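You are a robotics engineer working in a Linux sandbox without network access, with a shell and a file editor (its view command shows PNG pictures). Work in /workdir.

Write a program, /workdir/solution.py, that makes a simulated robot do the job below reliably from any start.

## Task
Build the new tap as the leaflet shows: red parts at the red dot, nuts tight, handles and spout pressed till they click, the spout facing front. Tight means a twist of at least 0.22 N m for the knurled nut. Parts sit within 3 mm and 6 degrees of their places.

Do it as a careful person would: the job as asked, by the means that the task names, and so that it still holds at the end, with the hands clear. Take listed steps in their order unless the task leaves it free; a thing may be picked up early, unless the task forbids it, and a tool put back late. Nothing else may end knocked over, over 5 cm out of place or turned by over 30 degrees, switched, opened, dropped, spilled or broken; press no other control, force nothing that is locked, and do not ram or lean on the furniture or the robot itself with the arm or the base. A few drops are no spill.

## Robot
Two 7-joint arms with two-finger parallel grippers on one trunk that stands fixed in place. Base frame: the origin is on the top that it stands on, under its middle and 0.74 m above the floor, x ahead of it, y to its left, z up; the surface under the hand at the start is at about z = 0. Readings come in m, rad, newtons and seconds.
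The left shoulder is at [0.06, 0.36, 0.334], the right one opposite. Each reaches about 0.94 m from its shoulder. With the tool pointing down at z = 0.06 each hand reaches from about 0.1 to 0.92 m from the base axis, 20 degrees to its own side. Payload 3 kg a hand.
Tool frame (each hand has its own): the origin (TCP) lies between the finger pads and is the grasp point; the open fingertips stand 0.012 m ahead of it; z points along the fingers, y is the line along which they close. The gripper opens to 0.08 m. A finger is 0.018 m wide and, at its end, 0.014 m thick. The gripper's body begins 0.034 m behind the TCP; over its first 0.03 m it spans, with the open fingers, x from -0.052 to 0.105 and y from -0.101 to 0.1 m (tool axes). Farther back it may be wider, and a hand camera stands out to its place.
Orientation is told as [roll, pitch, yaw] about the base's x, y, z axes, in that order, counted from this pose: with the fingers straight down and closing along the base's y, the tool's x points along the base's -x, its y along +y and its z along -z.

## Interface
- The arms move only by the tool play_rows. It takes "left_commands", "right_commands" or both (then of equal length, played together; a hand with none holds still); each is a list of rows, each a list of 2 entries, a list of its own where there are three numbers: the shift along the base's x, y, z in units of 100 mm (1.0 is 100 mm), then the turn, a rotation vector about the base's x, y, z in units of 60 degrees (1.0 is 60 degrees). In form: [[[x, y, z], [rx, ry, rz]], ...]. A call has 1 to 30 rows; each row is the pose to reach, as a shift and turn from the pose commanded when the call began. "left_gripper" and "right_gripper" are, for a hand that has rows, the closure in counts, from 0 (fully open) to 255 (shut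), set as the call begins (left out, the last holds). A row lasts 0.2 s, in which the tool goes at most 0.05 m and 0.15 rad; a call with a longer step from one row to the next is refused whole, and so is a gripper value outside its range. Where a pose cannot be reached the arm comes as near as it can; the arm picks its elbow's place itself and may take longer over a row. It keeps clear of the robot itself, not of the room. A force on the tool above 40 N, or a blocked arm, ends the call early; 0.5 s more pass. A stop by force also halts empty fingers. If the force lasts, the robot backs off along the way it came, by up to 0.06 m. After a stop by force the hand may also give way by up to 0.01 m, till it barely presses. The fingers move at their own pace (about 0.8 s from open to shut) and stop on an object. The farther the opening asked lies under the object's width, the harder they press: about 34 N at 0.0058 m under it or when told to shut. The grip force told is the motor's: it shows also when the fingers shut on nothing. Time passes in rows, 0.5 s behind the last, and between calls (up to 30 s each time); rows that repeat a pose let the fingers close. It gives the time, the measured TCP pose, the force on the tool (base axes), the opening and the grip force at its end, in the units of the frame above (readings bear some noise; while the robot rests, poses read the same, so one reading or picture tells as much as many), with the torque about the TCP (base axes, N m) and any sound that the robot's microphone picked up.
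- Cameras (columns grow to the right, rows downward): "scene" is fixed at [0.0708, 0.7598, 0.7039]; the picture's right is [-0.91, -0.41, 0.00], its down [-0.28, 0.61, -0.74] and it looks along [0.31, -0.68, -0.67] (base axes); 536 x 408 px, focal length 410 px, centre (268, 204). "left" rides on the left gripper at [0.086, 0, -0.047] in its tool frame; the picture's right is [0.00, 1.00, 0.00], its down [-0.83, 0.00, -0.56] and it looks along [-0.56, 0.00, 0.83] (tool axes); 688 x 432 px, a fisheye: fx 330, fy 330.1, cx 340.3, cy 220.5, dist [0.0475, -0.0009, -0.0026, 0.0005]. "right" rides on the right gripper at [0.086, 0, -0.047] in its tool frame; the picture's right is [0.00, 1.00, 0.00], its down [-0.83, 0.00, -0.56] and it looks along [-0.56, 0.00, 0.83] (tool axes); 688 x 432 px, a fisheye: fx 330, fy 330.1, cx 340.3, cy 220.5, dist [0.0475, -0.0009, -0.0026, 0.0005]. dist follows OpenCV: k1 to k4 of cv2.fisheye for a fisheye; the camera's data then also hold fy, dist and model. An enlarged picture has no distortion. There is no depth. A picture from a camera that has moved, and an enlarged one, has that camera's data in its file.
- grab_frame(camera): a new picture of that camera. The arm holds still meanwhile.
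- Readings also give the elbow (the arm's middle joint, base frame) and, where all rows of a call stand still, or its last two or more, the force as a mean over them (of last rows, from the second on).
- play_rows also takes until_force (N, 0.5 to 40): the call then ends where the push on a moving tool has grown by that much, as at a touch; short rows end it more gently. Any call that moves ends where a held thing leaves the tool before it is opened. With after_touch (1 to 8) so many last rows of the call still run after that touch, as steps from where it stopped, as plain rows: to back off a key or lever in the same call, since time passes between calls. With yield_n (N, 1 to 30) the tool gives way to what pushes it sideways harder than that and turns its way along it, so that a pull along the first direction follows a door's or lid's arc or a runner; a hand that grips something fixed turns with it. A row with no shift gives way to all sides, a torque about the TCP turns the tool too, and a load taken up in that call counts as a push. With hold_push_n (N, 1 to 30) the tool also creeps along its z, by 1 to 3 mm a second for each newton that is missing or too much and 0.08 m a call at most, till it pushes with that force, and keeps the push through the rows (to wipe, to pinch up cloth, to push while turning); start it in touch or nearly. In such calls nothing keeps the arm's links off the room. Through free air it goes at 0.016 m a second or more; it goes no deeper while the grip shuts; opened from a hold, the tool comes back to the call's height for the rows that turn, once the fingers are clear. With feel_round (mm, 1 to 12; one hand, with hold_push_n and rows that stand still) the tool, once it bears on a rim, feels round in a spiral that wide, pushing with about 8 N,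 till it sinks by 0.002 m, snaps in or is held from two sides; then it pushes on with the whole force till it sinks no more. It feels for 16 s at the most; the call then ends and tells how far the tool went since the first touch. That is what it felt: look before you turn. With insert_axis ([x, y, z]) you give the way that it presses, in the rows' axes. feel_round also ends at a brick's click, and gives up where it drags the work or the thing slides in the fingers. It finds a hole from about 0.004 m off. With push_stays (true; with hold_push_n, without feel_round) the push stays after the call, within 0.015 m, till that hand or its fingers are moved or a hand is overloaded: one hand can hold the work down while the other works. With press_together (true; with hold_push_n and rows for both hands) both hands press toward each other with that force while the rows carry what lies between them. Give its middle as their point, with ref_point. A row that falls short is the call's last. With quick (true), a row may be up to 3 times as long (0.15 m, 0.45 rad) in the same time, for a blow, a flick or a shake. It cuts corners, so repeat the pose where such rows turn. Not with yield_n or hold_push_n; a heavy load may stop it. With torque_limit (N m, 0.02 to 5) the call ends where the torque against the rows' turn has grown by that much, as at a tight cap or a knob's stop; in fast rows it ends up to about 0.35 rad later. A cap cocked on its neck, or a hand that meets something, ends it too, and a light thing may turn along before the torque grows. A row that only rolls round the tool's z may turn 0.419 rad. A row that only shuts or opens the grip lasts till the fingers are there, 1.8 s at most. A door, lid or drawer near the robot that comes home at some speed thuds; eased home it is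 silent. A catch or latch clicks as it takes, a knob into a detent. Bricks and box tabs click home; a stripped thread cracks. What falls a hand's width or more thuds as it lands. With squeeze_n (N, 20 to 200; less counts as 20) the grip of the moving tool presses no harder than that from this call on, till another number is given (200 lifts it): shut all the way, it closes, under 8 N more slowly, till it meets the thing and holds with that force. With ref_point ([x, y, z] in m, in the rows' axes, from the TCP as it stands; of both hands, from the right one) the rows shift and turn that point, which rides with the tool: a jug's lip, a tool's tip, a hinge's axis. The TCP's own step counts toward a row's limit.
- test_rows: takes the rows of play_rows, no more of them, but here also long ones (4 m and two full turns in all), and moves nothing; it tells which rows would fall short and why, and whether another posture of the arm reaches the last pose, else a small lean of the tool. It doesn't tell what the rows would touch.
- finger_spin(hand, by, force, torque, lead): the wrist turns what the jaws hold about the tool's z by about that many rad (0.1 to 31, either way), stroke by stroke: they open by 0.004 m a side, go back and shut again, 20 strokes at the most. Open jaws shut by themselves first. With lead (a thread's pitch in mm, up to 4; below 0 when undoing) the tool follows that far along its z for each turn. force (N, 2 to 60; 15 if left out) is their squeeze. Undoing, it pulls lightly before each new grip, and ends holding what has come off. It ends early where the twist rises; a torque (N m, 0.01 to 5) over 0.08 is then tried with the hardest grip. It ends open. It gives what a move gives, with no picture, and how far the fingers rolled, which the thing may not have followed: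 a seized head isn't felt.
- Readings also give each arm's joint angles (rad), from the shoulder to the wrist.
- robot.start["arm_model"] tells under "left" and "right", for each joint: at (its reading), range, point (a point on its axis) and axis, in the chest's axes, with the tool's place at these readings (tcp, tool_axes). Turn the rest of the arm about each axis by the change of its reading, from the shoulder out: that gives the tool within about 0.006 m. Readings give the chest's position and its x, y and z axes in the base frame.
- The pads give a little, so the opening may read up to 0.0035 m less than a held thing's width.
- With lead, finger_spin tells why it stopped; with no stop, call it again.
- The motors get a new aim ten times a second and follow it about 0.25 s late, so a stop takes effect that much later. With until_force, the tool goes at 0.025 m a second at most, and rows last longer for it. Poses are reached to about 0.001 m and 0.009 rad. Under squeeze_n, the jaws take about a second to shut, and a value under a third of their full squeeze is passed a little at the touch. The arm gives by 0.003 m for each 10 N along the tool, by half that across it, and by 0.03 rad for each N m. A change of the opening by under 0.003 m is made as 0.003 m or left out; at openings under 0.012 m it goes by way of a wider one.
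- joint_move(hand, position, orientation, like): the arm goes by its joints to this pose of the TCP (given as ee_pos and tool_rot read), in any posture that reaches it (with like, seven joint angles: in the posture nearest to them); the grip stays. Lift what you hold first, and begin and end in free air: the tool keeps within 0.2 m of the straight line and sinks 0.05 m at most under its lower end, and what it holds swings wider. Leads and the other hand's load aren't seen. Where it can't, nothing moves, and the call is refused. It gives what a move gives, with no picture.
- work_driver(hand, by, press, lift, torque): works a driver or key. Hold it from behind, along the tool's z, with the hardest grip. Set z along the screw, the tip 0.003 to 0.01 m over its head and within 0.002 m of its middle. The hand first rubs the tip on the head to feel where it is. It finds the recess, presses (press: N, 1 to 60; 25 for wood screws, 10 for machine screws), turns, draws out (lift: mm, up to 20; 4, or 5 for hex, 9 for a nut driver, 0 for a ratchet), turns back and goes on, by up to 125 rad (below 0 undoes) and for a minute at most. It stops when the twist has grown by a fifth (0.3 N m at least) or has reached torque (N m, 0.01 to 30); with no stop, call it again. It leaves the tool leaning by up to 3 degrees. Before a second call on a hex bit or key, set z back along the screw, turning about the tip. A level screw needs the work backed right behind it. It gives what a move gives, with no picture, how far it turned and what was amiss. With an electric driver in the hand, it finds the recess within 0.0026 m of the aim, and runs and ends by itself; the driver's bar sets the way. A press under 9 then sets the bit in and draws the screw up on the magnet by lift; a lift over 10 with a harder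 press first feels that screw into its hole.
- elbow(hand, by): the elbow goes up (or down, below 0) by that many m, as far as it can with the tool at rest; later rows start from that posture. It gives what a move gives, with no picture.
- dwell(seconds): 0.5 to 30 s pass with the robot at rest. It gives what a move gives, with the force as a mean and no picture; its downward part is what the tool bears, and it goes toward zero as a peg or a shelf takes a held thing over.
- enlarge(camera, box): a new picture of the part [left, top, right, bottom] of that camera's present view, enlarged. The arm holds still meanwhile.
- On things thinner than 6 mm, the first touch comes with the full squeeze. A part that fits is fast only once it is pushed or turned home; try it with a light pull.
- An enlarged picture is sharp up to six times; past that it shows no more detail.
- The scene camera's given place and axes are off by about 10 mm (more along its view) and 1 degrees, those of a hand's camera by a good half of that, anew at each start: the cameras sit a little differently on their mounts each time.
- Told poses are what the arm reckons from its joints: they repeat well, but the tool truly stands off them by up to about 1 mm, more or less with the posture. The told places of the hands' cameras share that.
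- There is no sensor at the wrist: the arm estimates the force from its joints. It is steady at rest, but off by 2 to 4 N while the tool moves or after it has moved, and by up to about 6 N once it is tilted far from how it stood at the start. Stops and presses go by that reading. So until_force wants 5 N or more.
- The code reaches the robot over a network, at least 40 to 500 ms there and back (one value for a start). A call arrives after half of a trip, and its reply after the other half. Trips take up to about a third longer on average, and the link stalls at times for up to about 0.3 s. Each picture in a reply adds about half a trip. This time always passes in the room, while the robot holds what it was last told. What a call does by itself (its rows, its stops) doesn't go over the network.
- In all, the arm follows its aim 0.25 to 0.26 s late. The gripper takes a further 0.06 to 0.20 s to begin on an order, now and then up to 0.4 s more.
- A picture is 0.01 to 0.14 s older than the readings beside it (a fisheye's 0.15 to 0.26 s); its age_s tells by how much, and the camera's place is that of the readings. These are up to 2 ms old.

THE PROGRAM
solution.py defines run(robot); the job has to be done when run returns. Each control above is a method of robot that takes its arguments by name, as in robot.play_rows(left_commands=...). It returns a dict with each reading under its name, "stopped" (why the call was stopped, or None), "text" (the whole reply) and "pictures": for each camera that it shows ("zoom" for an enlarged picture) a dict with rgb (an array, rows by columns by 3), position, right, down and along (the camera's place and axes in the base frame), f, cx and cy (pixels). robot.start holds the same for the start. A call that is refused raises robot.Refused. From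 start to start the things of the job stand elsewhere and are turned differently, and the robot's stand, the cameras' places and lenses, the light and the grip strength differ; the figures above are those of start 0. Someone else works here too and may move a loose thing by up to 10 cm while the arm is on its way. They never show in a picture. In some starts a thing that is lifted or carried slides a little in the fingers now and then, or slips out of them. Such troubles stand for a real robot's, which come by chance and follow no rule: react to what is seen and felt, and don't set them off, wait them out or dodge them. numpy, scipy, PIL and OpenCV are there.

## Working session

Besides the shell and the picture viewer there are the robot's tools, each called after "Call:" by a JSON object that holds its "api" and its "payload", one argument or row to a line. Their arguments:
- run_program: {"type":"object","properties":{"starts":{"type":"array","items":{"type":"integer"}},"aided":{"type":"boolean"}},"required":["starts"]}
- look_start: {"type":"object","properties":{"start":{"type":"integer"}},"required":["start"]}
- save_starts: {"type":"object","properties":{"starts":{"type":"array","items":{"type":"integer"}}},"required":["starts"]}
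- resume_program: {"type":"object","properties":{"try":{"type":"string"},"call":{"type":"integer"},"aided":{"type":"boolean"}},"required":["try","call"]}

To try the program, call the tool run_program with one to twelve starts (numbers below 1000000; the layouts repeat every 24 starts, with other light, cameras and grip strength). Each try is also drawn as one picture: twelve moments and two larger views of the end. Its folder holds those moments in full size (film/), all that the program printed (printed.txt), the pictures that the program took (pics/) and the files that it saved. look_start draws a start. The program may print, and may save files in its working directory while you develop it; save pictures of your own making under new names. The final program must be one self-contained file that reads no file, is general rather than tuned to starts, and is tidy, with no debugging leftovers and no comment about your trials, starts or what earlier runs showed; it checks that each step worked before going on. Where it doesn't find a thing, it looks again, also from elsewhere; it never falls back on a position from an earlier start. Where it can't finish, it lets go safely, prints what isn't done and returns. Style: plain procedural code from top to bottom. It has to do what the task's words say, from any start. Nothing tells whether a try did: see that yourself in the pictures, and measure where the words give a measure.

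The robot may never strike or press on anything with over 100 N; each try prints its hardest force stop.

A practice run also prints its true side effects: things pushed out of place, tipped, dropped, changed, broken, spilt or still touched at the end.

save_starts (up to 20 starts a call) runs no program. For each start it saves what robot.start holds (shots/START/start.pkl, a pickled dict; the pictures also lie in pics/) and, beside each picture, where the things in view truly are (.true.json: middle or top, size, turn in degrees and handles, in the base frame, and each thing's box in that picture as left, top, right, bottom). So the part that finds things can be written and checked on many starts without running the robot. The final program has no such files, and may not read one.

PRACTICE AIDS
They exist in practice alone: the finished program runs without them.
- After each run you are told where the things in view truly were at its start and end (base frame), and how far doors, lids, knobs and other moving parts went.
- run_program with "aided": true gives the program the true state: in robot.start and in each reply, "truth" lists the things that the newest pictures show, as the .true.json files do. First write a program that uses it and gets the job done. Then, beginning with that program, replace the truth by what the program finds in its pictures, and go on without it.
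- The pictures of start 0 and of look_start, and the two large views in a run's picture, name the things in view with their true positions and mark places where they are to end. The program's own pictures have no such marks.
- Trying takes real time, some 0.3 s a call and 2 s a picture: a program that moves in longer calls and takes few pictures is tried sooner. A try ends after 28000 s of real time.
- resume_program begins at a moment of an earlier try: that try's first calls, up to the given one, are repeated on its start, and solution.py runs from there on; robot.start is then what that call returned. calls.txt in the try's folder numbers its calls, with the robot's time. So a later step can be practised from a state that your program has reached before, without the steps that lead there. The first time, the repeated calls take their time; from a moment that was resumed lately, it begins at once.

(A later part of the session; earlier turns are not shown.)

```bash
cd /workdir && wc -l src/*.py work/z_dev.py && cat src/a_head.py src/b_kin.py src/c_room.py src/d_move.py
```

```text
   15 src/a_head.py
  120 src/b_kin.py
  107 src/c_room.py
  112 src/d_move.py
  126 src/e_view.py
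  115 src/f_shapes.py
  289 src/g_see.py
  161 src/h_plan.py
  140 src/i_survey.py
  312 src/j_job.py
   78 work/z_dev.py
 1575 total
"""Builds the tap of the leaflet: valves, nuts, shrouds, handles, lift rod, spout.

All lengths are in metres and all angles in radians. The dict `w` holds what is known of the
world: the last readings, the camera mounts, the tap body, the loose things and the progress.
"""
import cv2
import numpy as np
from scipy.optimize import least_squares
from scipy.spatial.transform import Rotation

HANDS = ("left", "right")
OTHER = {"left": "right", "right": "left"}
UP = np.array([0.0, 0.0, 1.0])
TOOL_DOWN = np.diag([-1.0, 1.0, -1.0])
PARKED = np.array([0.0, -0.41, 0.0, 1.32, 0.0, 2.23, 0.0])


# ---------------------------------------------------------------------------------------------
# Geometry and kinematics
# ---------------------------------------------------------------------------------------------

def unit(v):
    return v / (np.linalg.norm(v, axis=-1, keepdims=True) + 1e-12)


def about(axis, angle):
    """Rotation matrices about the x (0), y (1) or z (2) axis, for one angle or an array."""
    angle = np.asarray(angle, float)
    i, j = (axis + 1) % 3, (axis + 2) % 3
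    m = np.zeros(angle.shape + (3, 3))
    m[..., axis, axis] = 1.0
    m[..., i, i] = m[..., j, j] = np.cos(angle)
    m[..., j, i] = np.sin(angle)
    m[..., i, j] = -np.sin(angle)
    return m


def tool_rotation(yaw, lean=0.0):
    """Fingers down, leant about the line along which they close, then turned about the vertical."""
    return about(2, yaw) @ about(1, lean) @ TOOL_DOWN


def turn_onto(a, b):
    """The smallest rotation that takes the direction a to the direction b."""
    axis = np.cross(a, b)
    return Rotation.from_rotvec(unit(axis) * np.arctan2(np.linalg.norm(axis), a @ b)).as_matrix()


def wrap(angle):
    return (angle + np.pi) % (2 * np.pi) - np.pi


def at_height(point, z):
    return np.array([point[0], point[1], z])


def read_arm_models(start):
    arms = {}
    for hand in HANDS:
        model = start["arm_model"][hand]
        mirror = np.sign(model["axis"][0][2])
        arms[hand] = {"shoulder": np.array(model["point"][0]) + start["chest position"],
                      "signs": np.array([mirror, 1, mirror, 1, mirror, 1, mirror]),
                      "range": np.array(model["range"])}
    return arms


def arm_frames(arm, q):
    """Link axes, elbow, wrist and tool pose for one posture or an array of postures."""
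    q = np.asarray(q) * arm["signs"]
    shoulder = about(2, q[..., 0]) @ about(1, q[..., 1])
    upper = shoulder @ about(2, q[..., 2])
    fore = upper @ about(1, q[..., 3])
    flange = fore @ about(2, q[..., 4]) @ about(1, q[..., 5])
    elbow = arm["shoulder"] + upper @ [0.0825, 0.0, 0.316]
    wrist = elbow + fore @ [-0.0825, 0.0, 0.384]
    return {"shoulder": shoulder, "upper": upper, "fore": fore, "flange": flange, "elbow": elbow,
            "wrist": wrist, "p": wrist + flange @ [-0.088, 0.0, 0.207], "R": flange @ about(2, q[..., 6])}


def arm_postures(arm, p, R):
    """Postures that reach the tool pose, the last joint stepped through its range."""
    last = np.arange(*arm["range"][6], 0.025) * arm["signs"][6]
    flange = R @ about(2, -last)
    back = arm["shoulder"] - (p - flange @ [-0.088, 0.0, 0.207])
    upper, fore = np.hypot(0.0825, 0.316), np.hypot(0.0825, 0.384)
    with np.errstate(invalid="ignore"):
        bend = np.arccos(((back ** 2).sum(1) - upper ** 2 - fore ** 2) / (2 * upper * fore))
        bend += np.arctan2(0.0825, 0.316) + np.arctan2(0.0825, 0.384)
        in_fore = -(about(1, -bend) @ [0.0825, 0.0, 0.316]) - [-0.0825, 0.0, 0.384]
        in_flange = np.einsum("nji,nj->ni", flange, back)
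        spread = np.arccos(in_fore[:, 2] / np.hypot(in_flange[:, 0], in_flange[:, 2]))
    found = []
    for side in (1, -1):
        q6 = (side * spread - np.arctan2(in_flange[:, 0], in_flange[:, 2]) + 1.5) % (2 * np.pi) - 1.5
        turned = np.einsum("nij,nj->ni", about(1, q6), in_flange)
        q5 = wrap(np.arctan2(0.0, in_fore[:, 0]) - np.arctan2(turned[:, 1], turned[:, 0]))
        m = flange @ about(1, -q6) @ about(2, -q5) @ about(1, -bend)
        for flip in (1, -1):
            found.append(np.stack([np.arctan2(flip * m[:, 1, 2], flip * m[:, 0, 2]),
                                   flip * np.arccos(np.clip(m[:, 2, 2], -1, 1)),
                                   np.arctan2(flip * m[:, 2, 1], -flip * m[:, 2, 0]),
                                   bend, q5, q6, last], 1))
    q = np.concatenate(found) * arm["signs"]
    return q[joint_room(arm, q) > 0.02]


def joint_room(arm, q):
    return np.minimum(q - arm["range"][:, 0], arm["range"][:, 1] - q).min(-1)


def awkwardness(arm, q):
    """Low for an upright elbow and joints that are far from their ends."""
    room = np.minimum(q - arm["range"][:, 0], arm["range"][:, 1] - q)
    cramped = (np.clip(1 - room / [0.4, 0.4, 0.4, 0.2, 0.4, 0.3, 0.4], 0, 1) ** 2).sum(-1)
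    stretched = np.clip(1.1 - q[..., 3], 0, 1)
    return 0.3 * q[..., 2] ** 2 + 0.3 * q[..., 4] ** 2 + 2 * cramped + 2 * stretched


def follow(arm, q, p, R, steps=4):
    """Postures along the straight way to a nearby tool pose, or None where it is out of reach."""
    begin = arm_frames(arm, q)
    turn = Rotation.from_matrix(R @ begin["R"].T).as_rotvec()
    way = []
    for share in np.arange(1, steps + 1) / steps:
        options = arm_postures(arm, begin["p"] + share * (p - begin["p"]),
                               Rotation.from_rotvec(share * turn).as_matrix() @ begin["R"])
        if len(options) == 0:
            return None
        change = np.linalg.norm(options - q, axis=1)
        if change.min() > 0.9:
            return None
        q = options[change.argmin()]
        way.append(q)
    return np.array(way)


# ---------------------------------------------------------------------------------------------
# Clearance: the robot is a set of balls (x, y, z, radius), the room a set of solids
# ---------------------------------------------------------------------------------------------

def solid(centre, half, radius=0.0, axes=np.eye(3)):
    """A box whose outline is widened by a radius: with no length and width, a cylinder."""
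    return np.concatenate([centre, half, [radius], np.ravel(axes)])


def post(point, radius, low, high):
    return solid(at_height(point, (low + high) / 2), [0, 0, (high - low) / 2], radius)


def clearance(balls, solids):
    """Least gap between the balls (..., n, 4) and the solids."""
    least = np.full(balls.shape[:-2], 1.0)
    for s in solids:
        out = np.abs((balls[..., :3] - s[:3]) @ s[7:].reshape(3, 3)) - s[3:6]
        side = np.hypot(np.maximum(out[..., 0], 0), np.maximum(out[..., 1], 0))
        side += np.minimum(np.maximum(out[..., 0], out[..., 1]), 0) - s[6]
        gap = np.hypot(np.maximum(side, 0), np.maximum(out[..., 2], 0))
        gap += np.minimum(np.maximum(side, out[..., 2]), 0)
        least = np.minimum(least, (gap - balls[..., 3]).min(-1))
    return least


def ball_gap(a, b):
    apart = np.linalg.norm(a[..., :, None, :3] - b[..., None, :, :3], axis=-1)
    return (apart - a[..., :, None, 3] - b[..., None, :, 3]).min((-1, -2))


def ball_grid(xs, ys, zs, radius):
    return [(x, y, z, radius) for x in xs for y in ys for z in zs]


def hand_balls(opening):
    """Fingers, gripper body and camera in the tool frame."""
    sides = np.array([-1.0, 1.0])
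    pad = opening / 2
    return np.array(
        ball_grid(0.0065 * sides, np.outer(sides, [pad + 0.003, pad + 0.011]).ravel(), [0.0095, 0.0], 0.0035)
        + ball_grid(0.003 * sides, sides * (pad + 0.011), [-0.011], 0.008)
        + ball_grid([0.0], sides * (pad + 0.015), [-0.026], 0.013)
        + ball_grid(0.009 * sides, np.linspace(-0.09, 0.09, 11), [-0.047], 0.013)
        + ball_grid([0.0], np.linspace(-0.075, 0.075, 5), [-0.082], 0.032)
        + ball_grid([-0.04], 0.005 * sides, [-0.056, -0.072], 0.015)
        + ball_grid([0.055, 0.078, 0.097], [0.0], [-0.06, -0.076], 0.018))


def placed(balls, p, R):
    """Balls of a frame that stands at p, R; both may be arrays of poses."""
    centres = np.asarray(p)[..., None, :] + balls[:, :3] @ np.swapaxes(R, -1, -2)
    return np.concatenate([centres, np.broadcast_to(balls[:, 3:], centres.shape[:-1] + (1,))], -1)


def arm_balls(arm, q):
    """Balls of the upper arm, of the elbow with the forearm, and of the wrist."""
    f = arm_frames(arm, q)
    upper = placed(np.array(ball_grid([0], [0], [0.1, 0.17, 0.24], 0.06)), arm["shoulder"], f["upper"])
    fore = placed(np.array(ball_grid([0], [-0.06, 0.06], [0], 0.06)
                           + ball_grid([-0.0825], [0], [0.08, 0.15, 0.22, 0.29], 0.06)), f["elbow"], f["fore"])
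    joint = placed(np.array(ball_grid([0], [-0.055, 0.055], [0], 0.055)), f["wrist"], f["flange"])
    flange = placed(np.array(ball_grid([0], [0], [-0.135, -0.175, -0.215, -0.255], 0.046)
                             + ball_grid([0], [-0.06, 0.06], [-0.13], 0.03)), f["p"], f["R"])
    return upper, fore, np.concatenate([joint, flange], -2)


def pedestal(arm):
    x, y, z = arm["shoulder"]
    return [solid([x - 0.041, y, 0.02], [0.093, 0.075, 0.02], 0.02), post([x, y], 0.07, 0.0, 0.15),
            post([x, y], 0.06, 0.15, z), post([x, y], 0.1, z - 0.06, z + 0.06)]


def mast():
    return [post([0.0, 0.0], 0.05, 0.0, 0.085), solid([-0.03, 0.0, 0.098], [0.1, 0.025, 0.014]),
            solid([-0.05, 0.0, 0.5], [0.0, 0.0, 0.42], 0.028, about(1, -0.1))]


def posture_gap(w, hand, q, solids, tool):
    """Least gap in these postures to the room and the robot; the links keep a wider berth."""
    arm, other = w["arms"][hand], w["arms"][OTHER[hand]]
    f = arm_frames(arm, q)
    upper, fore, wrist = arm_balls(arm, q)
    links = np.concatenate([upper, fore, wrist], -2)
    front = np.concatenate([wrist, placed(tool, f["p"], f["R"])], -2)
    trunk = pedestal(other) + mast()
    idle = np.concatenate(arm_balls(other, PARKED))
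    return np.min([clearance(links, solids + trunk) - 0.012, clearance(front, solids),
                   clearance(front, trunk + pedestal(arm)) - 0.005, ball_gap(front, upper) - 0.005,
                   ball_gap(links, idle) - 0.02], 0)


def best_posture(w, hand, p, R, solids, tool, gap, spin=0.0):
    """The most comfortable posture for a tool pose, and its cost. The tool can then spin either way."""
    arm = w["arms"][hand]
    options = arm_postures(arm, p, R)
    options = options[np.abs(options[:, 6, None] - arm["range"][6]).min(1) > spin]
    cost = awkwardness(arm, options) + 0.03 * ((options - joints(w, hand)) ** 2).sum(1)
    order = np.argsort(cost)
    for batch in (order[:1], order[1:60:3]):
        if len(batch):
            clear = batch[posture_gap(w, hand, options[batch], solids, tool) > gap]
            if len(clear):
                return options[clear[0]], cost[clear[0]]
    return None, np.inf


# ---------------------------------------------------------------------------------------------
# Motion
# ---------------------------------------------------------------------------------------------

def tool_pose(w, hand):
    reading = w["reading"]
    turn = Rotation.from_euler("xyz", reading[hand + "_tool_rot"]).as_matrix()
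    return np.array(reading[hand + "_ee_pos"]), turn @ TOOL_DOWN


def joints(w, hand):
    return np.array(w["reading"][hand + "_joint angles"])


def opening(w, hand):
    return w["reading"][hand + "_grip_width"]


def take_reading(w, hand, reply, p, R):
    """Keeps a move's readings and the pose now commanded. True if the move went to its end."""
    w["reading"] = reply
    w["clicked"] = w["clicked"] or any(line.startswith("heard") and ("snap" in line or "click" in line)
                                       for line in reply["text"].splitlines())
    complete = not reply["stopped"] and "out of reach" not in reply["text"]
    w["aim"][hand] = (p, R) if complete else tool_pose(w, hand)
    return complete


def play(robot, w, hand, poses, **options):
    """Plays tool poses as rows. True if the last one was reached."""
    p0, R0 = w["aim"][hand]
    rows = [[((p - p0) * 10).tolist(), (Rotation.from_matrix(R @ R0.T).as_rotvec() * 3 / np.pi).tolist()]
            for p, R in poses]
    reply = robot.play_rows(**{hand + "_commands": rows}, **options)
    complete = take_reading(w, hand, reply, *poses[-1])
    if "on the row's line" in reply["text"]:
        way = poses[-1][0] - p0
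        along = unit(way) * (unit(way) @ (tool_pose(w, hand)[0] - p0))
        turned = not np.allclose(poses[-1][1], R0, atol=0.01)
        w["aim"][hand] = (p0 + along, tool_pose(w, hand)[1] if turned else R0)
    return complete


def glide(robot, w, hand, p, R=None, step=0.03, **options):
    """Moves the tool in a straight line. True if it got there."""
    p0, R0 = w["aim"][hand]
    turn = np.zeros(3) if R is None else Rotation.from_matrix(R @ R0.T).as_rotvec()
    count = int(max(1, np.ceil(np.linalg.norm(p - p0) / step), np.ceil(np.linalg.norm(turn) / 0.14)))
    poses = [(p0 + share * (p - p0), Rotation.from_rotvec(share * turn).as_matrix() @ R0)
             for share in np.arange(1, count + 1) / count]
    return all(play(robot, w, hand, poses[i:i + 30], **options) for i in range(0, count, 30))


def shift(robot, w, hand, by, **options):
    return glide(robot, w, hand, w["aim"][hand][0] + by, **options)


def set_fingers(robot, w, hand, width):
    counts = int(round(255 * (1 - np.clip(width / 0.08, 0, 1))))
    play(robot, w, hand, [w["aim"][hand]], **{hand + "_gripper": counts})


def way_is_clear(w, hand, way, solids, tool):
    """Checks the postures in between; near its ends the way may be as tight as they are."""
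    steps = [np.linspace(a, b, int(np.abs(b - a).max() / 0.06) + 2) for a, b in zip(way, way[1:])]
    gaps = posture_gap(w, hand, np.concatenate(steps), solids, tool)
    index = np.arange(len(gaps))
    needed = np.minimum(gaps[0] - 0.003 + 0.002 * index, gaps[-1] - 0.003 + 0.002 * index[::-1])
    return bool((gaps > np.minimum(needed, 0.02)).all())


def raised(arm, q, by):
    f = arm_frames(arm, q)
    way = follow(arm, q, f["p"] + by * UP, f["R"])
    return [] if way is None else [way[-1]]


def clear_ways(w, hand, goal, solids, tool):
    """Yields clear ways in joint space: straight, lifted, or through a posture high in front."""
    arm, begin = w["arms"][hand], joints(w, hand)
    middles = [[]] + [[np.array([q1, q2, 0.0, bend, 0.0, np.pi - bend - q2, (begin[6] + goal[6]) / 2])]
                      for q2, bend in ((-0.3, 2.2), (-0.5, 1.9))
                      for q1 in ((begin[0] + goal[0]) / 2, 0.5)]
    for middle in middles:
        for lift in (0.0, 0.04, 0.08, 0.16):
            ends = [raised(arm, q, lift) if lift else [] for q in (begin, goal)]
            way = [begin] + ends[0] + middle + ends[1] + [goal]
            if way_is_clear(w, hand, way, solids, tool):
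                yield way


def travel(robot, w, hand, goal, solids, tool):
    """Takes the arm to a posture by its joints, in short legs. True if it got there."""
    arm = w["arms"][hand]
    way = next(clear_ways(w, hand, goal, solids, tool), None)
    if way is None:
        return False
    for a, b in zip(way, way[1:]):
        legs = int(np.abs((b - a) * [1, 1, 1, 1, 0.7, 0.7, 0.3]).max() / 1.2) + 1
        for q in np.linspace(a, b, legs + 1)[1:]:
            f = arm_frames(arm, q)
            angles = Rotation.from_matrix(f["R"] @ TOOL_DOWN).as_euler("xyz")
            try:
                reply = robot.joint_move(hand=hand, position=f["p"].tolist(), orientation=angles.tolist(),
                                         like=q.tolist())
            except robot.Refused:
                return False
            if not take_reading(w, hand, reply, f["p"], f["R"]):
                return False
    return True
```

```bash
cd /workdir && cat src/e_view.py src/f_shapes.py src/g_see.py
```

```text
# ---------------------------------------------------------------------------------------------
# Pictures and the calibration of the hand cameras on the two dots
# ---------------------------------------------------------------------------------------------

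CAMERA_PLACE = np.array([0.086, 0.0, -0.047])
CAMERA_AXES = np.array([[0.0, -0.827, -0.5622], [1.0, 0.0, 0.0], [0.0, -0.5622, 0.827]])
STAND_TOP = 0.05
DOT_RADIUS = 0.008
DOT_SPACING = 0.1016


def photograph(robot, w, hand, point, reach):
    """An enlarged picture that shows at least `reach` around a point."""
    p, R = tool_pose(w, hand)
    lens = w["lenses"][hand]
    ray = (R @ CAMERA_AXES).T @ (point - p - R @ CAMERA_PLACE)
    middle = [lens["cx"], lens["cy"]] + lens["f"] * unit(ray[:2]) * np.arccos(unit(ray)[2])
    half = np.clip(lens["f"] * np.arctan(reach / np.linalg.norm(ray)), 40, 200)
    middle = np.clip(middle, half, np.array(lens["rgb"].shape[1::-1]) - half)
    box = np.concatenate([middle - half, middle + half]).astype(int).tolist()
    picture = robot.enlarge(camera=hand, box=box)["pictures"]["zoom"]
    rgb = picture["rgb"].astype(np.float32)
    white = w["white"].setdefault(hand, table_tint(rgb))
    view = {"hand": hand, "rgb": rgb / white, "tool": (p, R), "opening": opening(w, hand),
            "lens": np.array([[picture["f"], 0, picture["cx"]], [0, picture["f"], picture["cy"]], [0, 0, 1]]),
            "told": (np.array(picture["position"]), np.array([picture[k] for k in ("right", "down", "along")]).T)}
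    return remount(view, w["mounts"][hand])


def table_tint(rgb):
    """The colour of the grey table, which fills most of a picture from above, at a brightness of 100."""
    return np.median((rgb / (rgb.mean(2, keepdims=True) + 1))[::4, ::4], (0, 1)) * np.median(rgb) / 100


def remount(view, mount):
    """Sets the camera's true place and axes from the told ones and the mount's error."""
    eye, axes = view["told"]
    view["eye"], view["axes"] = eye + axes @ mount[:3], axes @ Rotation.from_rotvec(mount[3:]).as_matrix()
    return view


def project(view, points):
    ahead = (points - view["eye"]) @ view["axes"] @ view["lens"].T
    return ahead[..., :2] / np.maximum(ahead[..., 2:], 1e-3)


def top_view(view, image, corner, z, shape, pixel):
    """The image as it falls on a level plane: columns run along x and rows along y from a corner."""
    plane = np.array([[pixel, 0, 0], [0, pixel, 0], at_height(corner, z) - view["eye"]]).T
    return cv2.warpPerspective(image, view["lens"] @ view["axes"].T @ plane, shape,
                               flags=cv2.INTER_LINEAR | cv2.WARP_INVERSE_MAP)


def ramp(value, low, high):
    return np.clip((value - low) / (high - low), 0, 1)


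def colour_map(rgb, colour):
    """How much each pixel has of a colour, from 0 to 1."""
    r, g, b = np.moveaxis(rgb / (rgb.sum(-1, keepdims=True) + 15), -1, 0)
    if colour == "red":
        return ramp(r - g - 1.5 * np.maximum(g - b, 0), 0.03, 0.17)
    if colour == "blue":
        return ramp(b - r, 0.04, 0.16)
    return ramp(g - b, 0.035, 0.09)


def dots_near(view, colour, centre, reach, pixel):
    """Whole dots of a colour on the stand's top, within reach of a point."""
    corner, size = centre[:2] - reach, int(2 * reach / pixel)
    flat = top_view(view, view["rgb"], corner, STAND_TOP, (size, size), pixel)
    tone = flat[..., 0] - 2 * flat[..., 1] if colour == "red" else flat[..., 2] - flat[..., 0]
    count, labels, stats, middles = cv2.connectedComponentsWithStats((colour_map(flat, colour) > 0.5).astype(np.uint8))
    angles = np.arange(48) * np.pi / 24
    circle = np.stack([np.cos(angles), np.sin(angles)], 1)
    radii = np.linspace(0.7, 1.3, 25) * DOT_RADIUS / pixel
    found = []
    for i in range(1, count):
        if 0.7 < stats[i, 4] / (np.pi * (DOT_RADIUS / pixel) ** 2) < 1.3:
            spokes = sample(tone, middles[i] + circle[:, None] * radii[:, None])
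            inside, outside = spokes[:, :3].mean(), spokes[:, -3:].mean(1, keepdims=True)
            rim = radii[0] + ((spokes - outside) / (inside - outside + 1e-6)).mean(1) * (radii[-1] - radii[0])
            offset = 2 * (circle * rim[:, None]).mean(0)
            wood = sample(colour_map(flat, "brass"), middles[i] + circle * radii[-1]).mean()
            if np.std(rim - circle @ offset) * pixel < 0.0004 and wood > 0.3:
                found.append(at_height(corner + (middles[i] + offset) * pixel, STAND_TOP))
    return found


def sample(image, pixels):
    """Image values at an array of (column, row); 0 outside."""
    flat = pixels.reshape(-1, 1, 2).astype(np.float32)
    values = [cv2.remap(image, flat[i:i + 30000], None, cv2.INTER_LINEAR) for i in range(0, len(flat), 30000)]
    return np.concatenate(values).reshape(pixels.shape[:-1] + image.shape[2:])


def find_dots(views):
    """The red and the blue dot, from the first picture that shows such a pair."""
    for view in views:
        reds, blues = (dots_near(view, c, view["eye"], 0.4, 0.0007) for c in ("red", "blue"))
        for red in reds:
            for blue in blues:
                if abs(np.linalg.norm(red - blue) - DOT_SPACING) < 0.007:
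                    return np.array([red, blue])
    return None


def sight_dots(view, dots):
    """(view, which dot, pixel) for each dot that the picture shows whole."""
    return [(view, i, project(view, found)) for i, colour in enumerate(("red", "blue"))
            for found in dots_near(view, colour, dots[i], 0.04, 0.0002)[:1]]


def calibrate(sightings, dots):
    """Fits a camera's mount and the dots to the sightings. Gives mount, dots and the misfit."""
    def misfit(x):
        places = [at_height(x[6:8], STAND_TOP), at_height(x[8:10], STAND_TOP)]
        errors = [(project(remount(view, x[:6]), places[i]) - pixel)
                  * np.linalg.norm(places[i] - view["eye"]) / view["lens"][0, 0] for view, i, pixel in sightings]
        return np.concatenate(errors + [x[:3] * 0.03, x[3:6] * 0.01]) * 1000

    fit = least_squares(misfit, np.concatenate([np.zeros(6), dots[:, :2].ravel()]), loss="soft_l1", f_scale=0.5)
    x = fit.x
    return x[:6], np.array([at_height(x[6:8], STAND_TOP), at_height(x[8:], STAND_TOP)]), np.std(fit.fun) / 1000


# ---------------------------------------------------------------------------------------------
# The things of the job: their measures, and the room as solids
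# ---------------------------------------------------------------------------------------------

# Round parts, in mm from the foot. profile: (height, radius) of the outline. marks: circles that
# show as edges. paint: circles of a known colour. grip: height at which the pads take the part.
SHAPES = {
    "valve": {"profile": [(0, 8.8), (21, 8.8), (21, 12.5), (24, 12.5), (24, 6.5), (34, 6.5), (34, 7),
                          (41.5, 7), (41.5, 4), (60, 4)],
              "marks": [(6, 8.8), (34, 7), (41.5, 4)],
              "paint": [(3, 8.8, "own"), (37, 7, "own"), (41.5, 5.7, "own"), (11, 8.8, "brass"),
                        (24, 10, "brass"), (29, 6.5, "brass"), (52, 4, "brass")],
              "grip": 39, "width": 13.5, "seat": 64},
    "nut": {"profile": [(0, 18), (14, 18), (15, 17)],
            "marks": [(15, 7.7)],
            "paint": [(15, 10, "brass"), (15, 15, "brass"), (7, 18, "brass"), (0, 16, "brass")],
            "grip": 19.5, "width": 35, "seat": 82.5},
    "shroud": {"profile": [(0, 23), (2, 22.5), (30, 22), (33.5, 21), (35.5, 19), (36, 17)],
               "marks": [(36, 7.6)],
               "paint": [(36, 11, "plain"), (36, 15, "plain")],
               "grip": 33, "width": 43.7, "seat": 64},
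    "handle": {"profile": [(0, 21), (24, 21), (27.5, 19.5), (30, 16), (30, 9), (31, 9)],
               "marks": [(31, 9)],
               "paint": [(30, 13, "own"), (28, 18, "own"), (17, 21, "own"), (31, 4, "plain")],
               "grip": 22, "width": 42, "seat": 109},
    "rod": {"profile": [(0, 2), (64, 2), (64, 7), (78, 7), (80, 5)],
            "marks": [], "paint": [], "grip": 76, "width": 13, "seat": 60},
}
ROUND_PARTS = [("valve", "red"), ("valve", "blue"), ("nut", None), ("nut", None),
               ("shroud", None), ("shroud", None), ("handle", "red"), ("handle", "blue")]
# Places on the tap body, as (behind the dots, toward the red dot) from between the dots.
SOCKETS = {"red": (0.042, 0.0508), "blue": (0.042, -0.0508), "rod": (0.062, 0.0), "spout": (0.036, 0.0)}
BLOCK_HALF = np.array([0.085, 0.035, 0.014])
ROD_HOLE, SPOUT_HOLE, HOLE_FLOOR = -0.05, 0.035, 0.006
ARCH_RADIUS, ARCH_BEGIN, TUBE_RADIUS = 0.0415, 0.104, 0.008
LEAFLET_WIDTH, LEAFLET_SLOPE, LEAFLET_FACE = 0.42, 1.05, 0.306


def measure(thing, name):
    return SHAPES[thing["kind"]][name] / 1000


def profile(thing):
    return np.array(SHAPES[thing["kind"]]["profile"]) / 1000


def tap_axes(dots):
    across = unit(dots[0] - dots[1])
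    return np.array([np.cross(across, UP), across, UP]).T


def on_tap(dots, behind, across, z):
    return at_height(dots.mean(0), 0.0) + tap_axes(dots) @ [behind, across, z]


def spout_line(count=14):
    """The middle line of the spout in its own frame: up from the spigot's end, bending toward x."""
    bend = np.linspace(0, np.pi, count)
    arch = np.stack([ARCH_RADIUS * (1 - np.cos(bend)), 0 * bend, ARCH_BEGIN + ARCH_RADIUS * np.sin(bend)], 1)
    riser = np.linspace([0, 0, 0.005], [0, 0, ARCH_BEGIN], count)[:-1]
    return np.concatenate([riser, arch, np.linspace(arch[-1], arch[-1] - [0, 0, 0.026], 4)[1:]])


def thing_solids(thing):
    foot, axes = thing["foot"], thing["axes"]
    if thing["kind"] == "spout":
        knees = [[0, 0, 0], [0, 0, 0.12], [0.025, 0, 0.146], [0.058, 0, 0.146], [0.083, 0, 0.12], [0.083, 0, 0.074]]
        return [solid(foot + axes @ (a + b) / 2, [0, 0, np.linalg.norm(b - a) / 2 + 0.002], 0.01,
                      axes @ turn_onto(UP, unit(b - a))) for a, b in zip(np.array(knees), np.array(knees[1:]))]
    heights, radii = profile(thing).T
    radius = max(radii.max(), 0.008)
    return [solid(foot + axes[:, 2] * heights[-1] / 2, [0, 0, heights[-1] / 2], radius, axes)]


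def stand_solids(dots):
    axes = tap_axes(dots)
    return ([solid(on_tap(dots, 0.042, 0, 0.025), [0.055, 0.115, 0.025], 0, axes),
             solid(on_tap(dots, 0.042, 0, 0.003), [0.012, 0.138, 0.003], 0, axes),
             solid(on_tap(dots, 0.042, 0, 0.057), [0.0, 0.052, 0.007], 0.027, axes)]
            + [post(on_tap(dots, *SOCKETS[name], 0), radius, 0.06, 0.088)
               for name, radius in (("red", 0.0132), ("blue", 0.0132), ("spout", 0.016), ("rod", 0.0062))])


def furniture(w):
    """The stand with the tap body, the parts block and the leaflet, as far as they are known."""
    solids = stand_solids(w["dots"])
    if w["block"] is not None:
        solids.append(solid(w["block"]["foot"] + BLOCK_HALF[2] * UP, BLOCK_HALF, 0, w["block"]["axes"]))
    if w["leaflet"] is not None:
        foot, axes = w["leaflet"]["foot"], w["leaflet"]["axes"]
        face = axes @ about(1, -LEAFLET_SLOPE)
        solids.append(solid(foot + face @ [LEAFLET_FACE / 2, 0, -0.025],
                            [LEAFLET_FACE / 2, LEAFLET_WIDTH / 2 + 0.008, 0.03], 0, face))
        solids.append(solid(foot + axes @ [0.155, 0, 0.1], [0.04, LEAFLET_WIDTH / 2 + 0.008, 0.1], 0, axes))
    return solids


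def room(w, without=()):
    """Everything to keep clear of. Until the table is surveyed, that is all space low over it."""
    table = solid([0.3, 0, -0.5], [2, 2, 0.5])
    if not w["surveyed"]:
        return [solid([0.3, 0, 0], [2, 2, 0.17]), solid([0.8, 0, 0], [0.32, 2, 0.27]),
                solid([1.0, 0, 0], [0.35, 2, 1.5])]
    axes = tap_axes(w["dots"])
    walls = [solid(on_tap(w["dots"], 0.99, 0, 0), [0.5, 2, 2], 0, axes),
             solid(on_tap(w["dots"], 0, -1.19, 0), [2, 0.5, 2], 0, axes)]
    things = [t for t in w["things"] if t["state"] in ("loose", "fitted") and not any(t is s for s in without)]
    return [table] + walls + furniture(w) + [s for t in things for s in thing_solids(t)]


def on_table(w, points, margin=0.0):
    local = (points - w["dots"].mean(0)) @ tap_axes(w["dots"])
    return (np.abs(local[..., 1]) < 0.675 - margin) & (local[..., 0] < 0.48 - margin) & (points[..., 0] > margin - 0.1)


# ---------------------------------------------------------------------------------------------
# Finding things: known outlines and colours are laid over the pictures
# ---------------------------------------------------------------------------------------------

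MAP_CORNER, MAP_PIXEL, MAP_SHAPE = np.array([-0.1, -0.95]), 0.003, (300, 634)


def map_points():
    columns, rows = np.meshgrid(np.arange(MAP_SHAPE[0]), np.arange(MAP_SHAPE[1]))
    return np.dstack([MAP_CORNER[0] + columns * MAP_PIXEL, MAP_CORNER[1] + rows * MAP_PIXEL, 0.0 * rows])


def finger_solids(view):
    p, R = view["tool"]
    pad = view["opening"] / 2
    return [solid(p + R @ [0, side * (pad + out), z], half, 0, R) for side in (-1, 1)
            for out, z, half in ((0.007, 0.003, [0.0105, 0.009, 0.0105]), (0.015, -0.021, [0.0115, 0.013, 0.016]))]


def mask_out(view, solids):
    """Marks where the fingers and these solids cover the picture."""
    free = np.ones(view["rgb"].shape[:2], np.uint8)
    angles = (np.arange(16) + 0.5) * np.pi / 8
    around = np.stack([np.cos(angles), np.sin(angles), 0 * angles], 1)
    for s in solids + finger_solids(view):
        rim = np.sign(around) * s[3:6] + around * s[6]
        corners = s[:3] + np.concatenate([rim + z * s[5] * UP for z in (-1, -0.3, 0.3, 1)]) @ s[7:].reshape(3, 3).T
        corners = corners[(corners - view["eye"]) @ view["axes"][:, 2] > 0.03]
        if len(corners) > 2:
            cv2.fillConvexPoly(free, cv2.convexHull(project(view, corners).astype(np.int32)), 0)
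    view["free"] = cv2.erode(free, np.ones((3, 3), np.uint8)).astype(np.float32)
    return view


def layer(view, name):
    """A colour map of the picture, made once."""
    if name not in view:
        if name == "plain":
            view[name] = 1 - np.max([layer(view, colour) for colour in ("red", "blue", "brass")], 0)
        else:
            view[name] = colour_map(view["rgb"], name)
    return view[name]


def edge_field(view, blur):
    """Edges as vectors at twice their angle, of about unit length on any clear edge."""
    blur = round(max(blur, 1.0) * 2) / 2
    if ("edges", blur) not in view:
        smooth = cv2.GaussianBlur(np.log(view["rgb"] + 25), (0, 0), blur)
        grey = smooth.mean(2, keepdims=True)
        smooth = grey + 2 * (smooth - grey)
        gx, gy = (cv2.Sobel(smooth, cv2.CV_32F, *d) * blur / 8 for d in ((1, 0), (0, 1)))
        xx, xy, yy = (gx * gx).mean(2), (gx * gy).mean(2), (gy * gy).mean(2)
        strength = np.sqrt(xx + yy) + 1e-6
        nearby = cv2.dilate(strength, np.ones((int(1.5 * blur) * 2 + 1,) * 2, np.uint8))
        view["edges", blur] = np.dstack([xx - yy, 2 * xy]) / (strength * (nearby + 0.025))[..., None]
    return view["edges", blur]


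def mosaic(views, images, z):
    """The mean of the images over the table, where they fall on a level plane."""
    total, weight = 0.0, 0.0
    for view, image in zip(views, images):
        total += top_view(view, cv2.blur(image * view["free"], (3, 3)), MAP_CORNER, z, MAP_SHAPE, MAP_PIXEL)
        weight += top_view(view, view["free"], MAP_CORNER, z, MAP_SHAPE, MAP_PIXEL)
    return total / np.maximum(weight, 1.0)


def segment(a, b, spacing=0.003):
    """Points along a straight edge, each with its direction."""
    a, b = np.asarray(a, float), np.asarray(b, float)
    count = max(int(np.linalg.norm(b - a) / spacing), 1)
    points = a + np.outer((np.arange(count) + 0.5) / count, b - a)
    return np.hstack([points, np.tile(unit(b - a), (count, 1))])


def circle(height, radius, spacing=0.0015):
    angles = np.linspace(0, 2 * np.pi, int(2 * np.pi * radius / spacing) + 4, endpoint=False)
    c, s = np.cos(angles), np.sin(angles)
    return np.stack([radius * c, radius * s, 0 * c + height, -s, c, 0 * c], 1)


def round_looks(thing, eye):
    """Edges and painted points of a round part in its own frame, as seen from an eye there."""
    shape, outline = SHAPES[thing["kind"]], profile(thing)

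    def unhidden(edges, directions):
        steps = np.outer(directions, np.geomspace(0.0005, 0.08, 30)).ravel()
        ray = edges[:, None, :3] + unit(eye - edges[:, :3])[:, None] * steps[:, None]
        inside = np.hypot(ray[..., 0], ray[..., 1]) < np.interp(ray[..., 2], *outline.T, left=0, right=0) - 0.00005
        return edges[~inside.any(1)]

    rims = [circle(z, r) for z, r in outline]
    distance = np.hypot(*eye[:2])
    for (z0, r0), (z1, r1) in zip(outline, outline[1:]):
        if z1 - z0 > 0.005 and distance > 1.5 * r0:
            for side in (-1, 1):
                x, y, _ = about(2, side * np.arccos(r0 / distance)) @ at_height(eye, 0) / distance
                rims.append(segment([r0 * x, r0 * y, z0], [r1 * x, r1 * y, z1],
                                    0.0015 / max(distance / np.linalg.norm(eye), 0.1)))
    edges = [unhidden(np.concatenate(rims), [-1, 1])]
    edges += [unhidden(circle(z / 1000, r / 1000, 0.001), [1]) for z, r in shape["marks"]]
    paint = [(unhidden(circle(z / 1000, r / 1000, 0.004), [1])[:, :3], thing["colour"] if c == "own" else c)
             for z, r, c in shape["paint"]]
    return np.concatenate(edges), paint


def spout_looks(eye):
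    line = spout_line(30)[7:]
    along = unit(np.gradient(line, axis=0))
    aside = unit(np.cross(along, eye - line)) * TUBE_RADIUS
    return np.concatenate([np.hstack([line + side * aside, along]) for side in (-1, 1)]), []


def block_looks():
    x, y, z = BLOCK_HALF * [1, 1, 2]
    corners = np.array([[x, y, z], [-x, y, z], [-x, -y, z], [x, -y, z]])
    edges = [segment(a, b) for a, b in zip(corners, np.roll(corners, 1, 0))]
    return np.concatenate(edges + [circle(z, 0.003, 0.001) + [ROD_HOLE, 0, 0, 0, 0, 0]]), []


def looks(thing, view):
    eye = (view["eye"] - thing["foot"]) @ thing["axes"]
    if thing["kind"] == "block":
        return block_looks()
    return spout_looks(eye) if thing["kind"] == "spout" else round_looks(thing, eye)


def likeness(view, thing, feet, axes, blur):
    """How well the picture shows the thing at each of these poses, and how much of it is in view."""
    edges, paint = looks(thing, view)
    turned = np.swapaxes(axes, -1, -2)
    points = feet[:, None] + edges[:, :3] @ turned
    pixels = project(view, points)
    tangent = unit(project(view, points + 0.001 * edges[:, 3:] @ turned) - pixels)
    field = sample(edge_field(view, blur * view["lens"][0, 0] / np.linalg.norm(thing["foot"] - view["eye"])), pixels)
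    free = sample(view["free"], pixels)
    agree = field[..., 0] * (tangent[..., 1] ** 2 - tangent[..., 0] ** 2) - 2 * field[..., 1] * tangent.prod(-1)
    score = (agree * free).sum(1) / (free.sum(1) + 0.1 * len(edges))
    for colour in {colour for _, colour in paint}:
        pixels = project(view, feet[:, None] + np.concatenate([p for p, c in paint if c == colour]) @ turned)
        if pixels.size:
            shown = sample(view["free"], pixels)
            share = ((sample(layer(view, colour), pixels) * shown).sum(1) + 0.5) / (shown.sum(1) + 1)
            score *= ramp(share, 0.05, 0.7)
    return score, free.mean(1)


def fit(views, thing, ranges, steps, blur, frame=np.eye(3), pivot=None):
    """The thing at the best pose of a grid of shifts (3) and turns (3) in a frame, with its score."""
    lines = [np.arange(-round(r / s), round(r / s) + 1) * s if r else [0.0] for r, s in zip(ranges, steps)]
    grid = np.stack(np.meshgrid(*lines, indexing="ij"), -1).reshape(-1, 6)
    pivot = thing["foot"] if pivot is None else pivot
    turns = Rotation.from_rotvec(grid[:, 3:] @ frame.T).as_matrix()
    feet, axes = pivot + turns @ (thing["foot"] - pivot) + grid[:, :3] @ frame.T, turns @ thing["axes"]
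    total, weight, most = np.zeros((3, len(grid)))
    for view in views:
        pixel = project(view, thing["foot"]) / view["rgb"].shape[1::-1]
        if (np.abs(pixel - 0.5) < 0.9).all():
            score, shown = likeness(view, thing, feet, axes, blur)
            total, weight, most = total + score * shown, weight + shown, np.maximum(most, shown)
    scores = total / (weight + 1e-6) * ramp(most, 0.1, 0.5)
    best = scores.argmax()
    return dict(thing, foot=feet[best], axes=axes[best], score=scores[best])


def fit_on_table(views, thing, reach, turn=0.0, steps=(0.002, 0.0006, 0.0002)):
    """Shifts a thing over the table, and turns it if asked, in ever finer steps."""
    lever = 0.08 if thing["kind"] in ("block", "spout", "rod") else 0.03
    for step in steps:
        thing = fit(views, thing, [reach, reach, 0, 0, 0, turn], [step] * 3 + [step / lever] * 3, 0.7 * step,
                    pivot=middle(thing))
        reach, turn = step * 1.2, turn and step * 1.2 / lever
    return thing


def middle(thing):
    height = {"block": 0.014, "spout": 0.08}.get(thing["kind"]) or profile(thing)[-1, 0] / 2
    return thing["foot"] + thing["axes"][:, 2] * height


def best_rectangle(image, half, angles, allowed):
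    """Centre, turn and contrast of the rectangle that stands out most in a map of the table."""
    offsets = np.arange(-80, 81) * MAP_PIXEL
    x, y = np.meshgrid(offsets, offsets)
    best = (None, 0.0, 0.0)
    for angle in angles:
        c, s = np.cos(angle), np.sin(angle)
        beyond = np.maximum(np.abs(c * x + s * y) - half[0], np.abs(c * y - s * x) - half[1])
        inside, border = beyond < 0, (beyond >= 0) & (beyond < 0.015)
        contrast = cv2.filter2D(image, -1, inside / inside.sum() - border / border.sum()) * allowed
        if contrast.max() > best[2]:
            best = (map_points().reshape(-1, 3)[contrast.argmax()], angle, contrast.max())
    return best


def find_leaflet(w, views):
    """The lower edge of the leaflet: the strip of pale, warm paper that lies nearest."""
    paper = []
    for view in views:
        rgb = cv2.blur(mask_out(view, stand_solids(w["dots"]))["rgb"], (5, 5))
        warmth = (rgb[..., 0] - rgb[..., 2]) / (rgb.sum(2) + 15)
        pale = ramp(warmth, 0.005, 0.015) * ramp(warmth, 0.12, 0.08) * ramp(rgb.mean(2), 70, 100)
        paper.append(cv2.morphologyEx(pale, cv2.MORPH_CLOSE, np.ones((9, 9), np.uint8)))
    local = (map_points() - w["dots"].mean(0)) @ tap_axes(w["dots"])
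    allowed = (local[..., 0] > 0.13) & (local[..., 0] < 0.37) & (np.abs(local[..., 1]) < 0.45)
    away = tap_axes(w["dots"])[:, 0]
    centre, angle, contrast = best_rectangle(mosaic(views, paper, 0.0), (0.02, LEAFLET_WIDTH / 2),
                                             np.arctan2(away[1], away[0]) + np.linspace(-0.35, 0.35, 29), allowed)
    if contrast < 0.1:
        return None
    return {"foot": centre - about(2, angle) @ [0.02, 0, 0], "axes": about(2, angle)}


def find_block(w, views):
    """The parts block; its x axis points from the rod's hole to the spout's."""
    for view in views:
        mask_out(view, stand_solids(w["dots"]))
    wood = mosaic(views, [layer(view, "brass") for view in views], 2 * BLOCK_HALF[2])
    centre, angle, contrast = best_rectangle(wood, BLOCK_HALF, np.arange(0, np.pi, 0.07),
                                             on_table(w, map_points(), 0.06))
    if contrast < 0.45:
        return None
    block = fit_on_table(views, {"kind": "block", "foot": centre, "axes": about(2, angle)}, 0.01, 0.075)
    both = [dict(block, axes=block["axes"] @ about(2, turn)) for turn in (0, np.pi)]
    return max(both, key=lambda b: fit_on_table(views, spout_in(b), 0.004)["score"])


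def spout_in(block):
    """The spout as it rests in the block, sagging toward its nozzle."""
    return {"kind": "spout", "colour": None, "foot": block["foot"] + block["axes"] @ [SPOUT_HOLE, 0, HOLE_FLOOR],
            "axes": block["axes"] @ about(1, 0.07)}


def busy_spots(w, views, centre, reach):
    """Places on the open table where the pictures show more than the table."""
    busy = [np.linalg.norm(edge_field(view, 0.0014 * view["lens"][0, 0] / view["eye"][2]), axis=2) for view in views]
    images = [ramp(b, 0.35, 0.7) + 0.3 * (1 - layer(view, "plain")) for view, b in zip(views, busy)]
    level = cv2.GaussianBlur(mosaic(views, images, 0.02), (0, 0), 0.012 / MAP_PIXEL)
    points = map_points()
    peaks = (level == cv2.dilate(level, np.ones((9, 9), np.uint8))) & (level > 0.06) & on_table(w, points, 0.01)
    peaks &= np.linalg.norm(points - at_height(centre, 0), axis=2) < reach
    return points[peaks][np.argsort(-level[peaks])][:30]


def part_balls(thing):
    """Balls that outline a part in its own frame."""
    if thing["kind"] == "spout":
        points = spout_line()
        return np.hstack([points, np.full((len(points), 1), 0.01)])
    rings = [circle(z, max(r - 0.002, 0), 0.02)[:, :3] for z, r in profile(thing)] + [[[0, 0, 0.002]]]
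    points = np.concatenate(rings)
    return np.hstack([points, np.full((len(points), 1), 0.002)])


def may_be(views, kind, colour, spot):
    """Whether the pictures show the part's telling colour near a spot."""
    telling = colour or {"nut": "brass"}.get(kind)
    if telling is None:
        return True
    offsets = np.array(ball_grid(*[np.arange(-0.03, 0.031, 0.003)] * 2, [0.025], 0))[:, :3]
    return any(sample(layer(view, telling) * view["free"], project(view, spot + offsets)).sum() > 2 for view in views)


def find_parts(w, views, wanted, centre, reach):
    """The likeliest place for each wanted part near a centre; parts that aren't seen are left out."""
    known = [t for t in w["things"] if t["state"] in ("loose", "fitted")]
    solids = furniture(w) + mast() + [s for hand in HANDS for s in pedestal(w["arms"][hand])]
    solids += [s for t in known for s in thing_solids(t)]
    for view in views:
        mask_out(view, solids)
    guesses = []
    for spot in busy_spots(w, views, centre, reach):
        for kind, colour in {(t["kind"], t["colour"]) for t in wanted}:
            if may_be(views, kind, colour, spot):
                guess = {"kind": kind, "colour": colour, "foot": spot, "axes": np.eye(3)}
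                guesses.append(fit_on_table(views, guess, 0.022, steps=(0.002, 0.0007)))
    found = []
    for guess in sorted(guesses, key=lambda g: -g["score"] + 0.05 * (g["kind"] == "shroud")):
        thing = next((t for t in wanted if (t["kind"], t["colour"]) == (guess["kind"], guess["colour"])
                      and not any(t is f for f in found)), None)
        balls = placed(part_balls(guess), guess["foot"], guess["axes"])
        if thing and guess["score"] > (0.2 if guess["kind"] == "shroud" else 0.12) and clearance(balls, solids) > -0.01:
            thing.update(guess, state="loose")
            found.append(thing)
            solids += thing_solids(thing)
    return found
```

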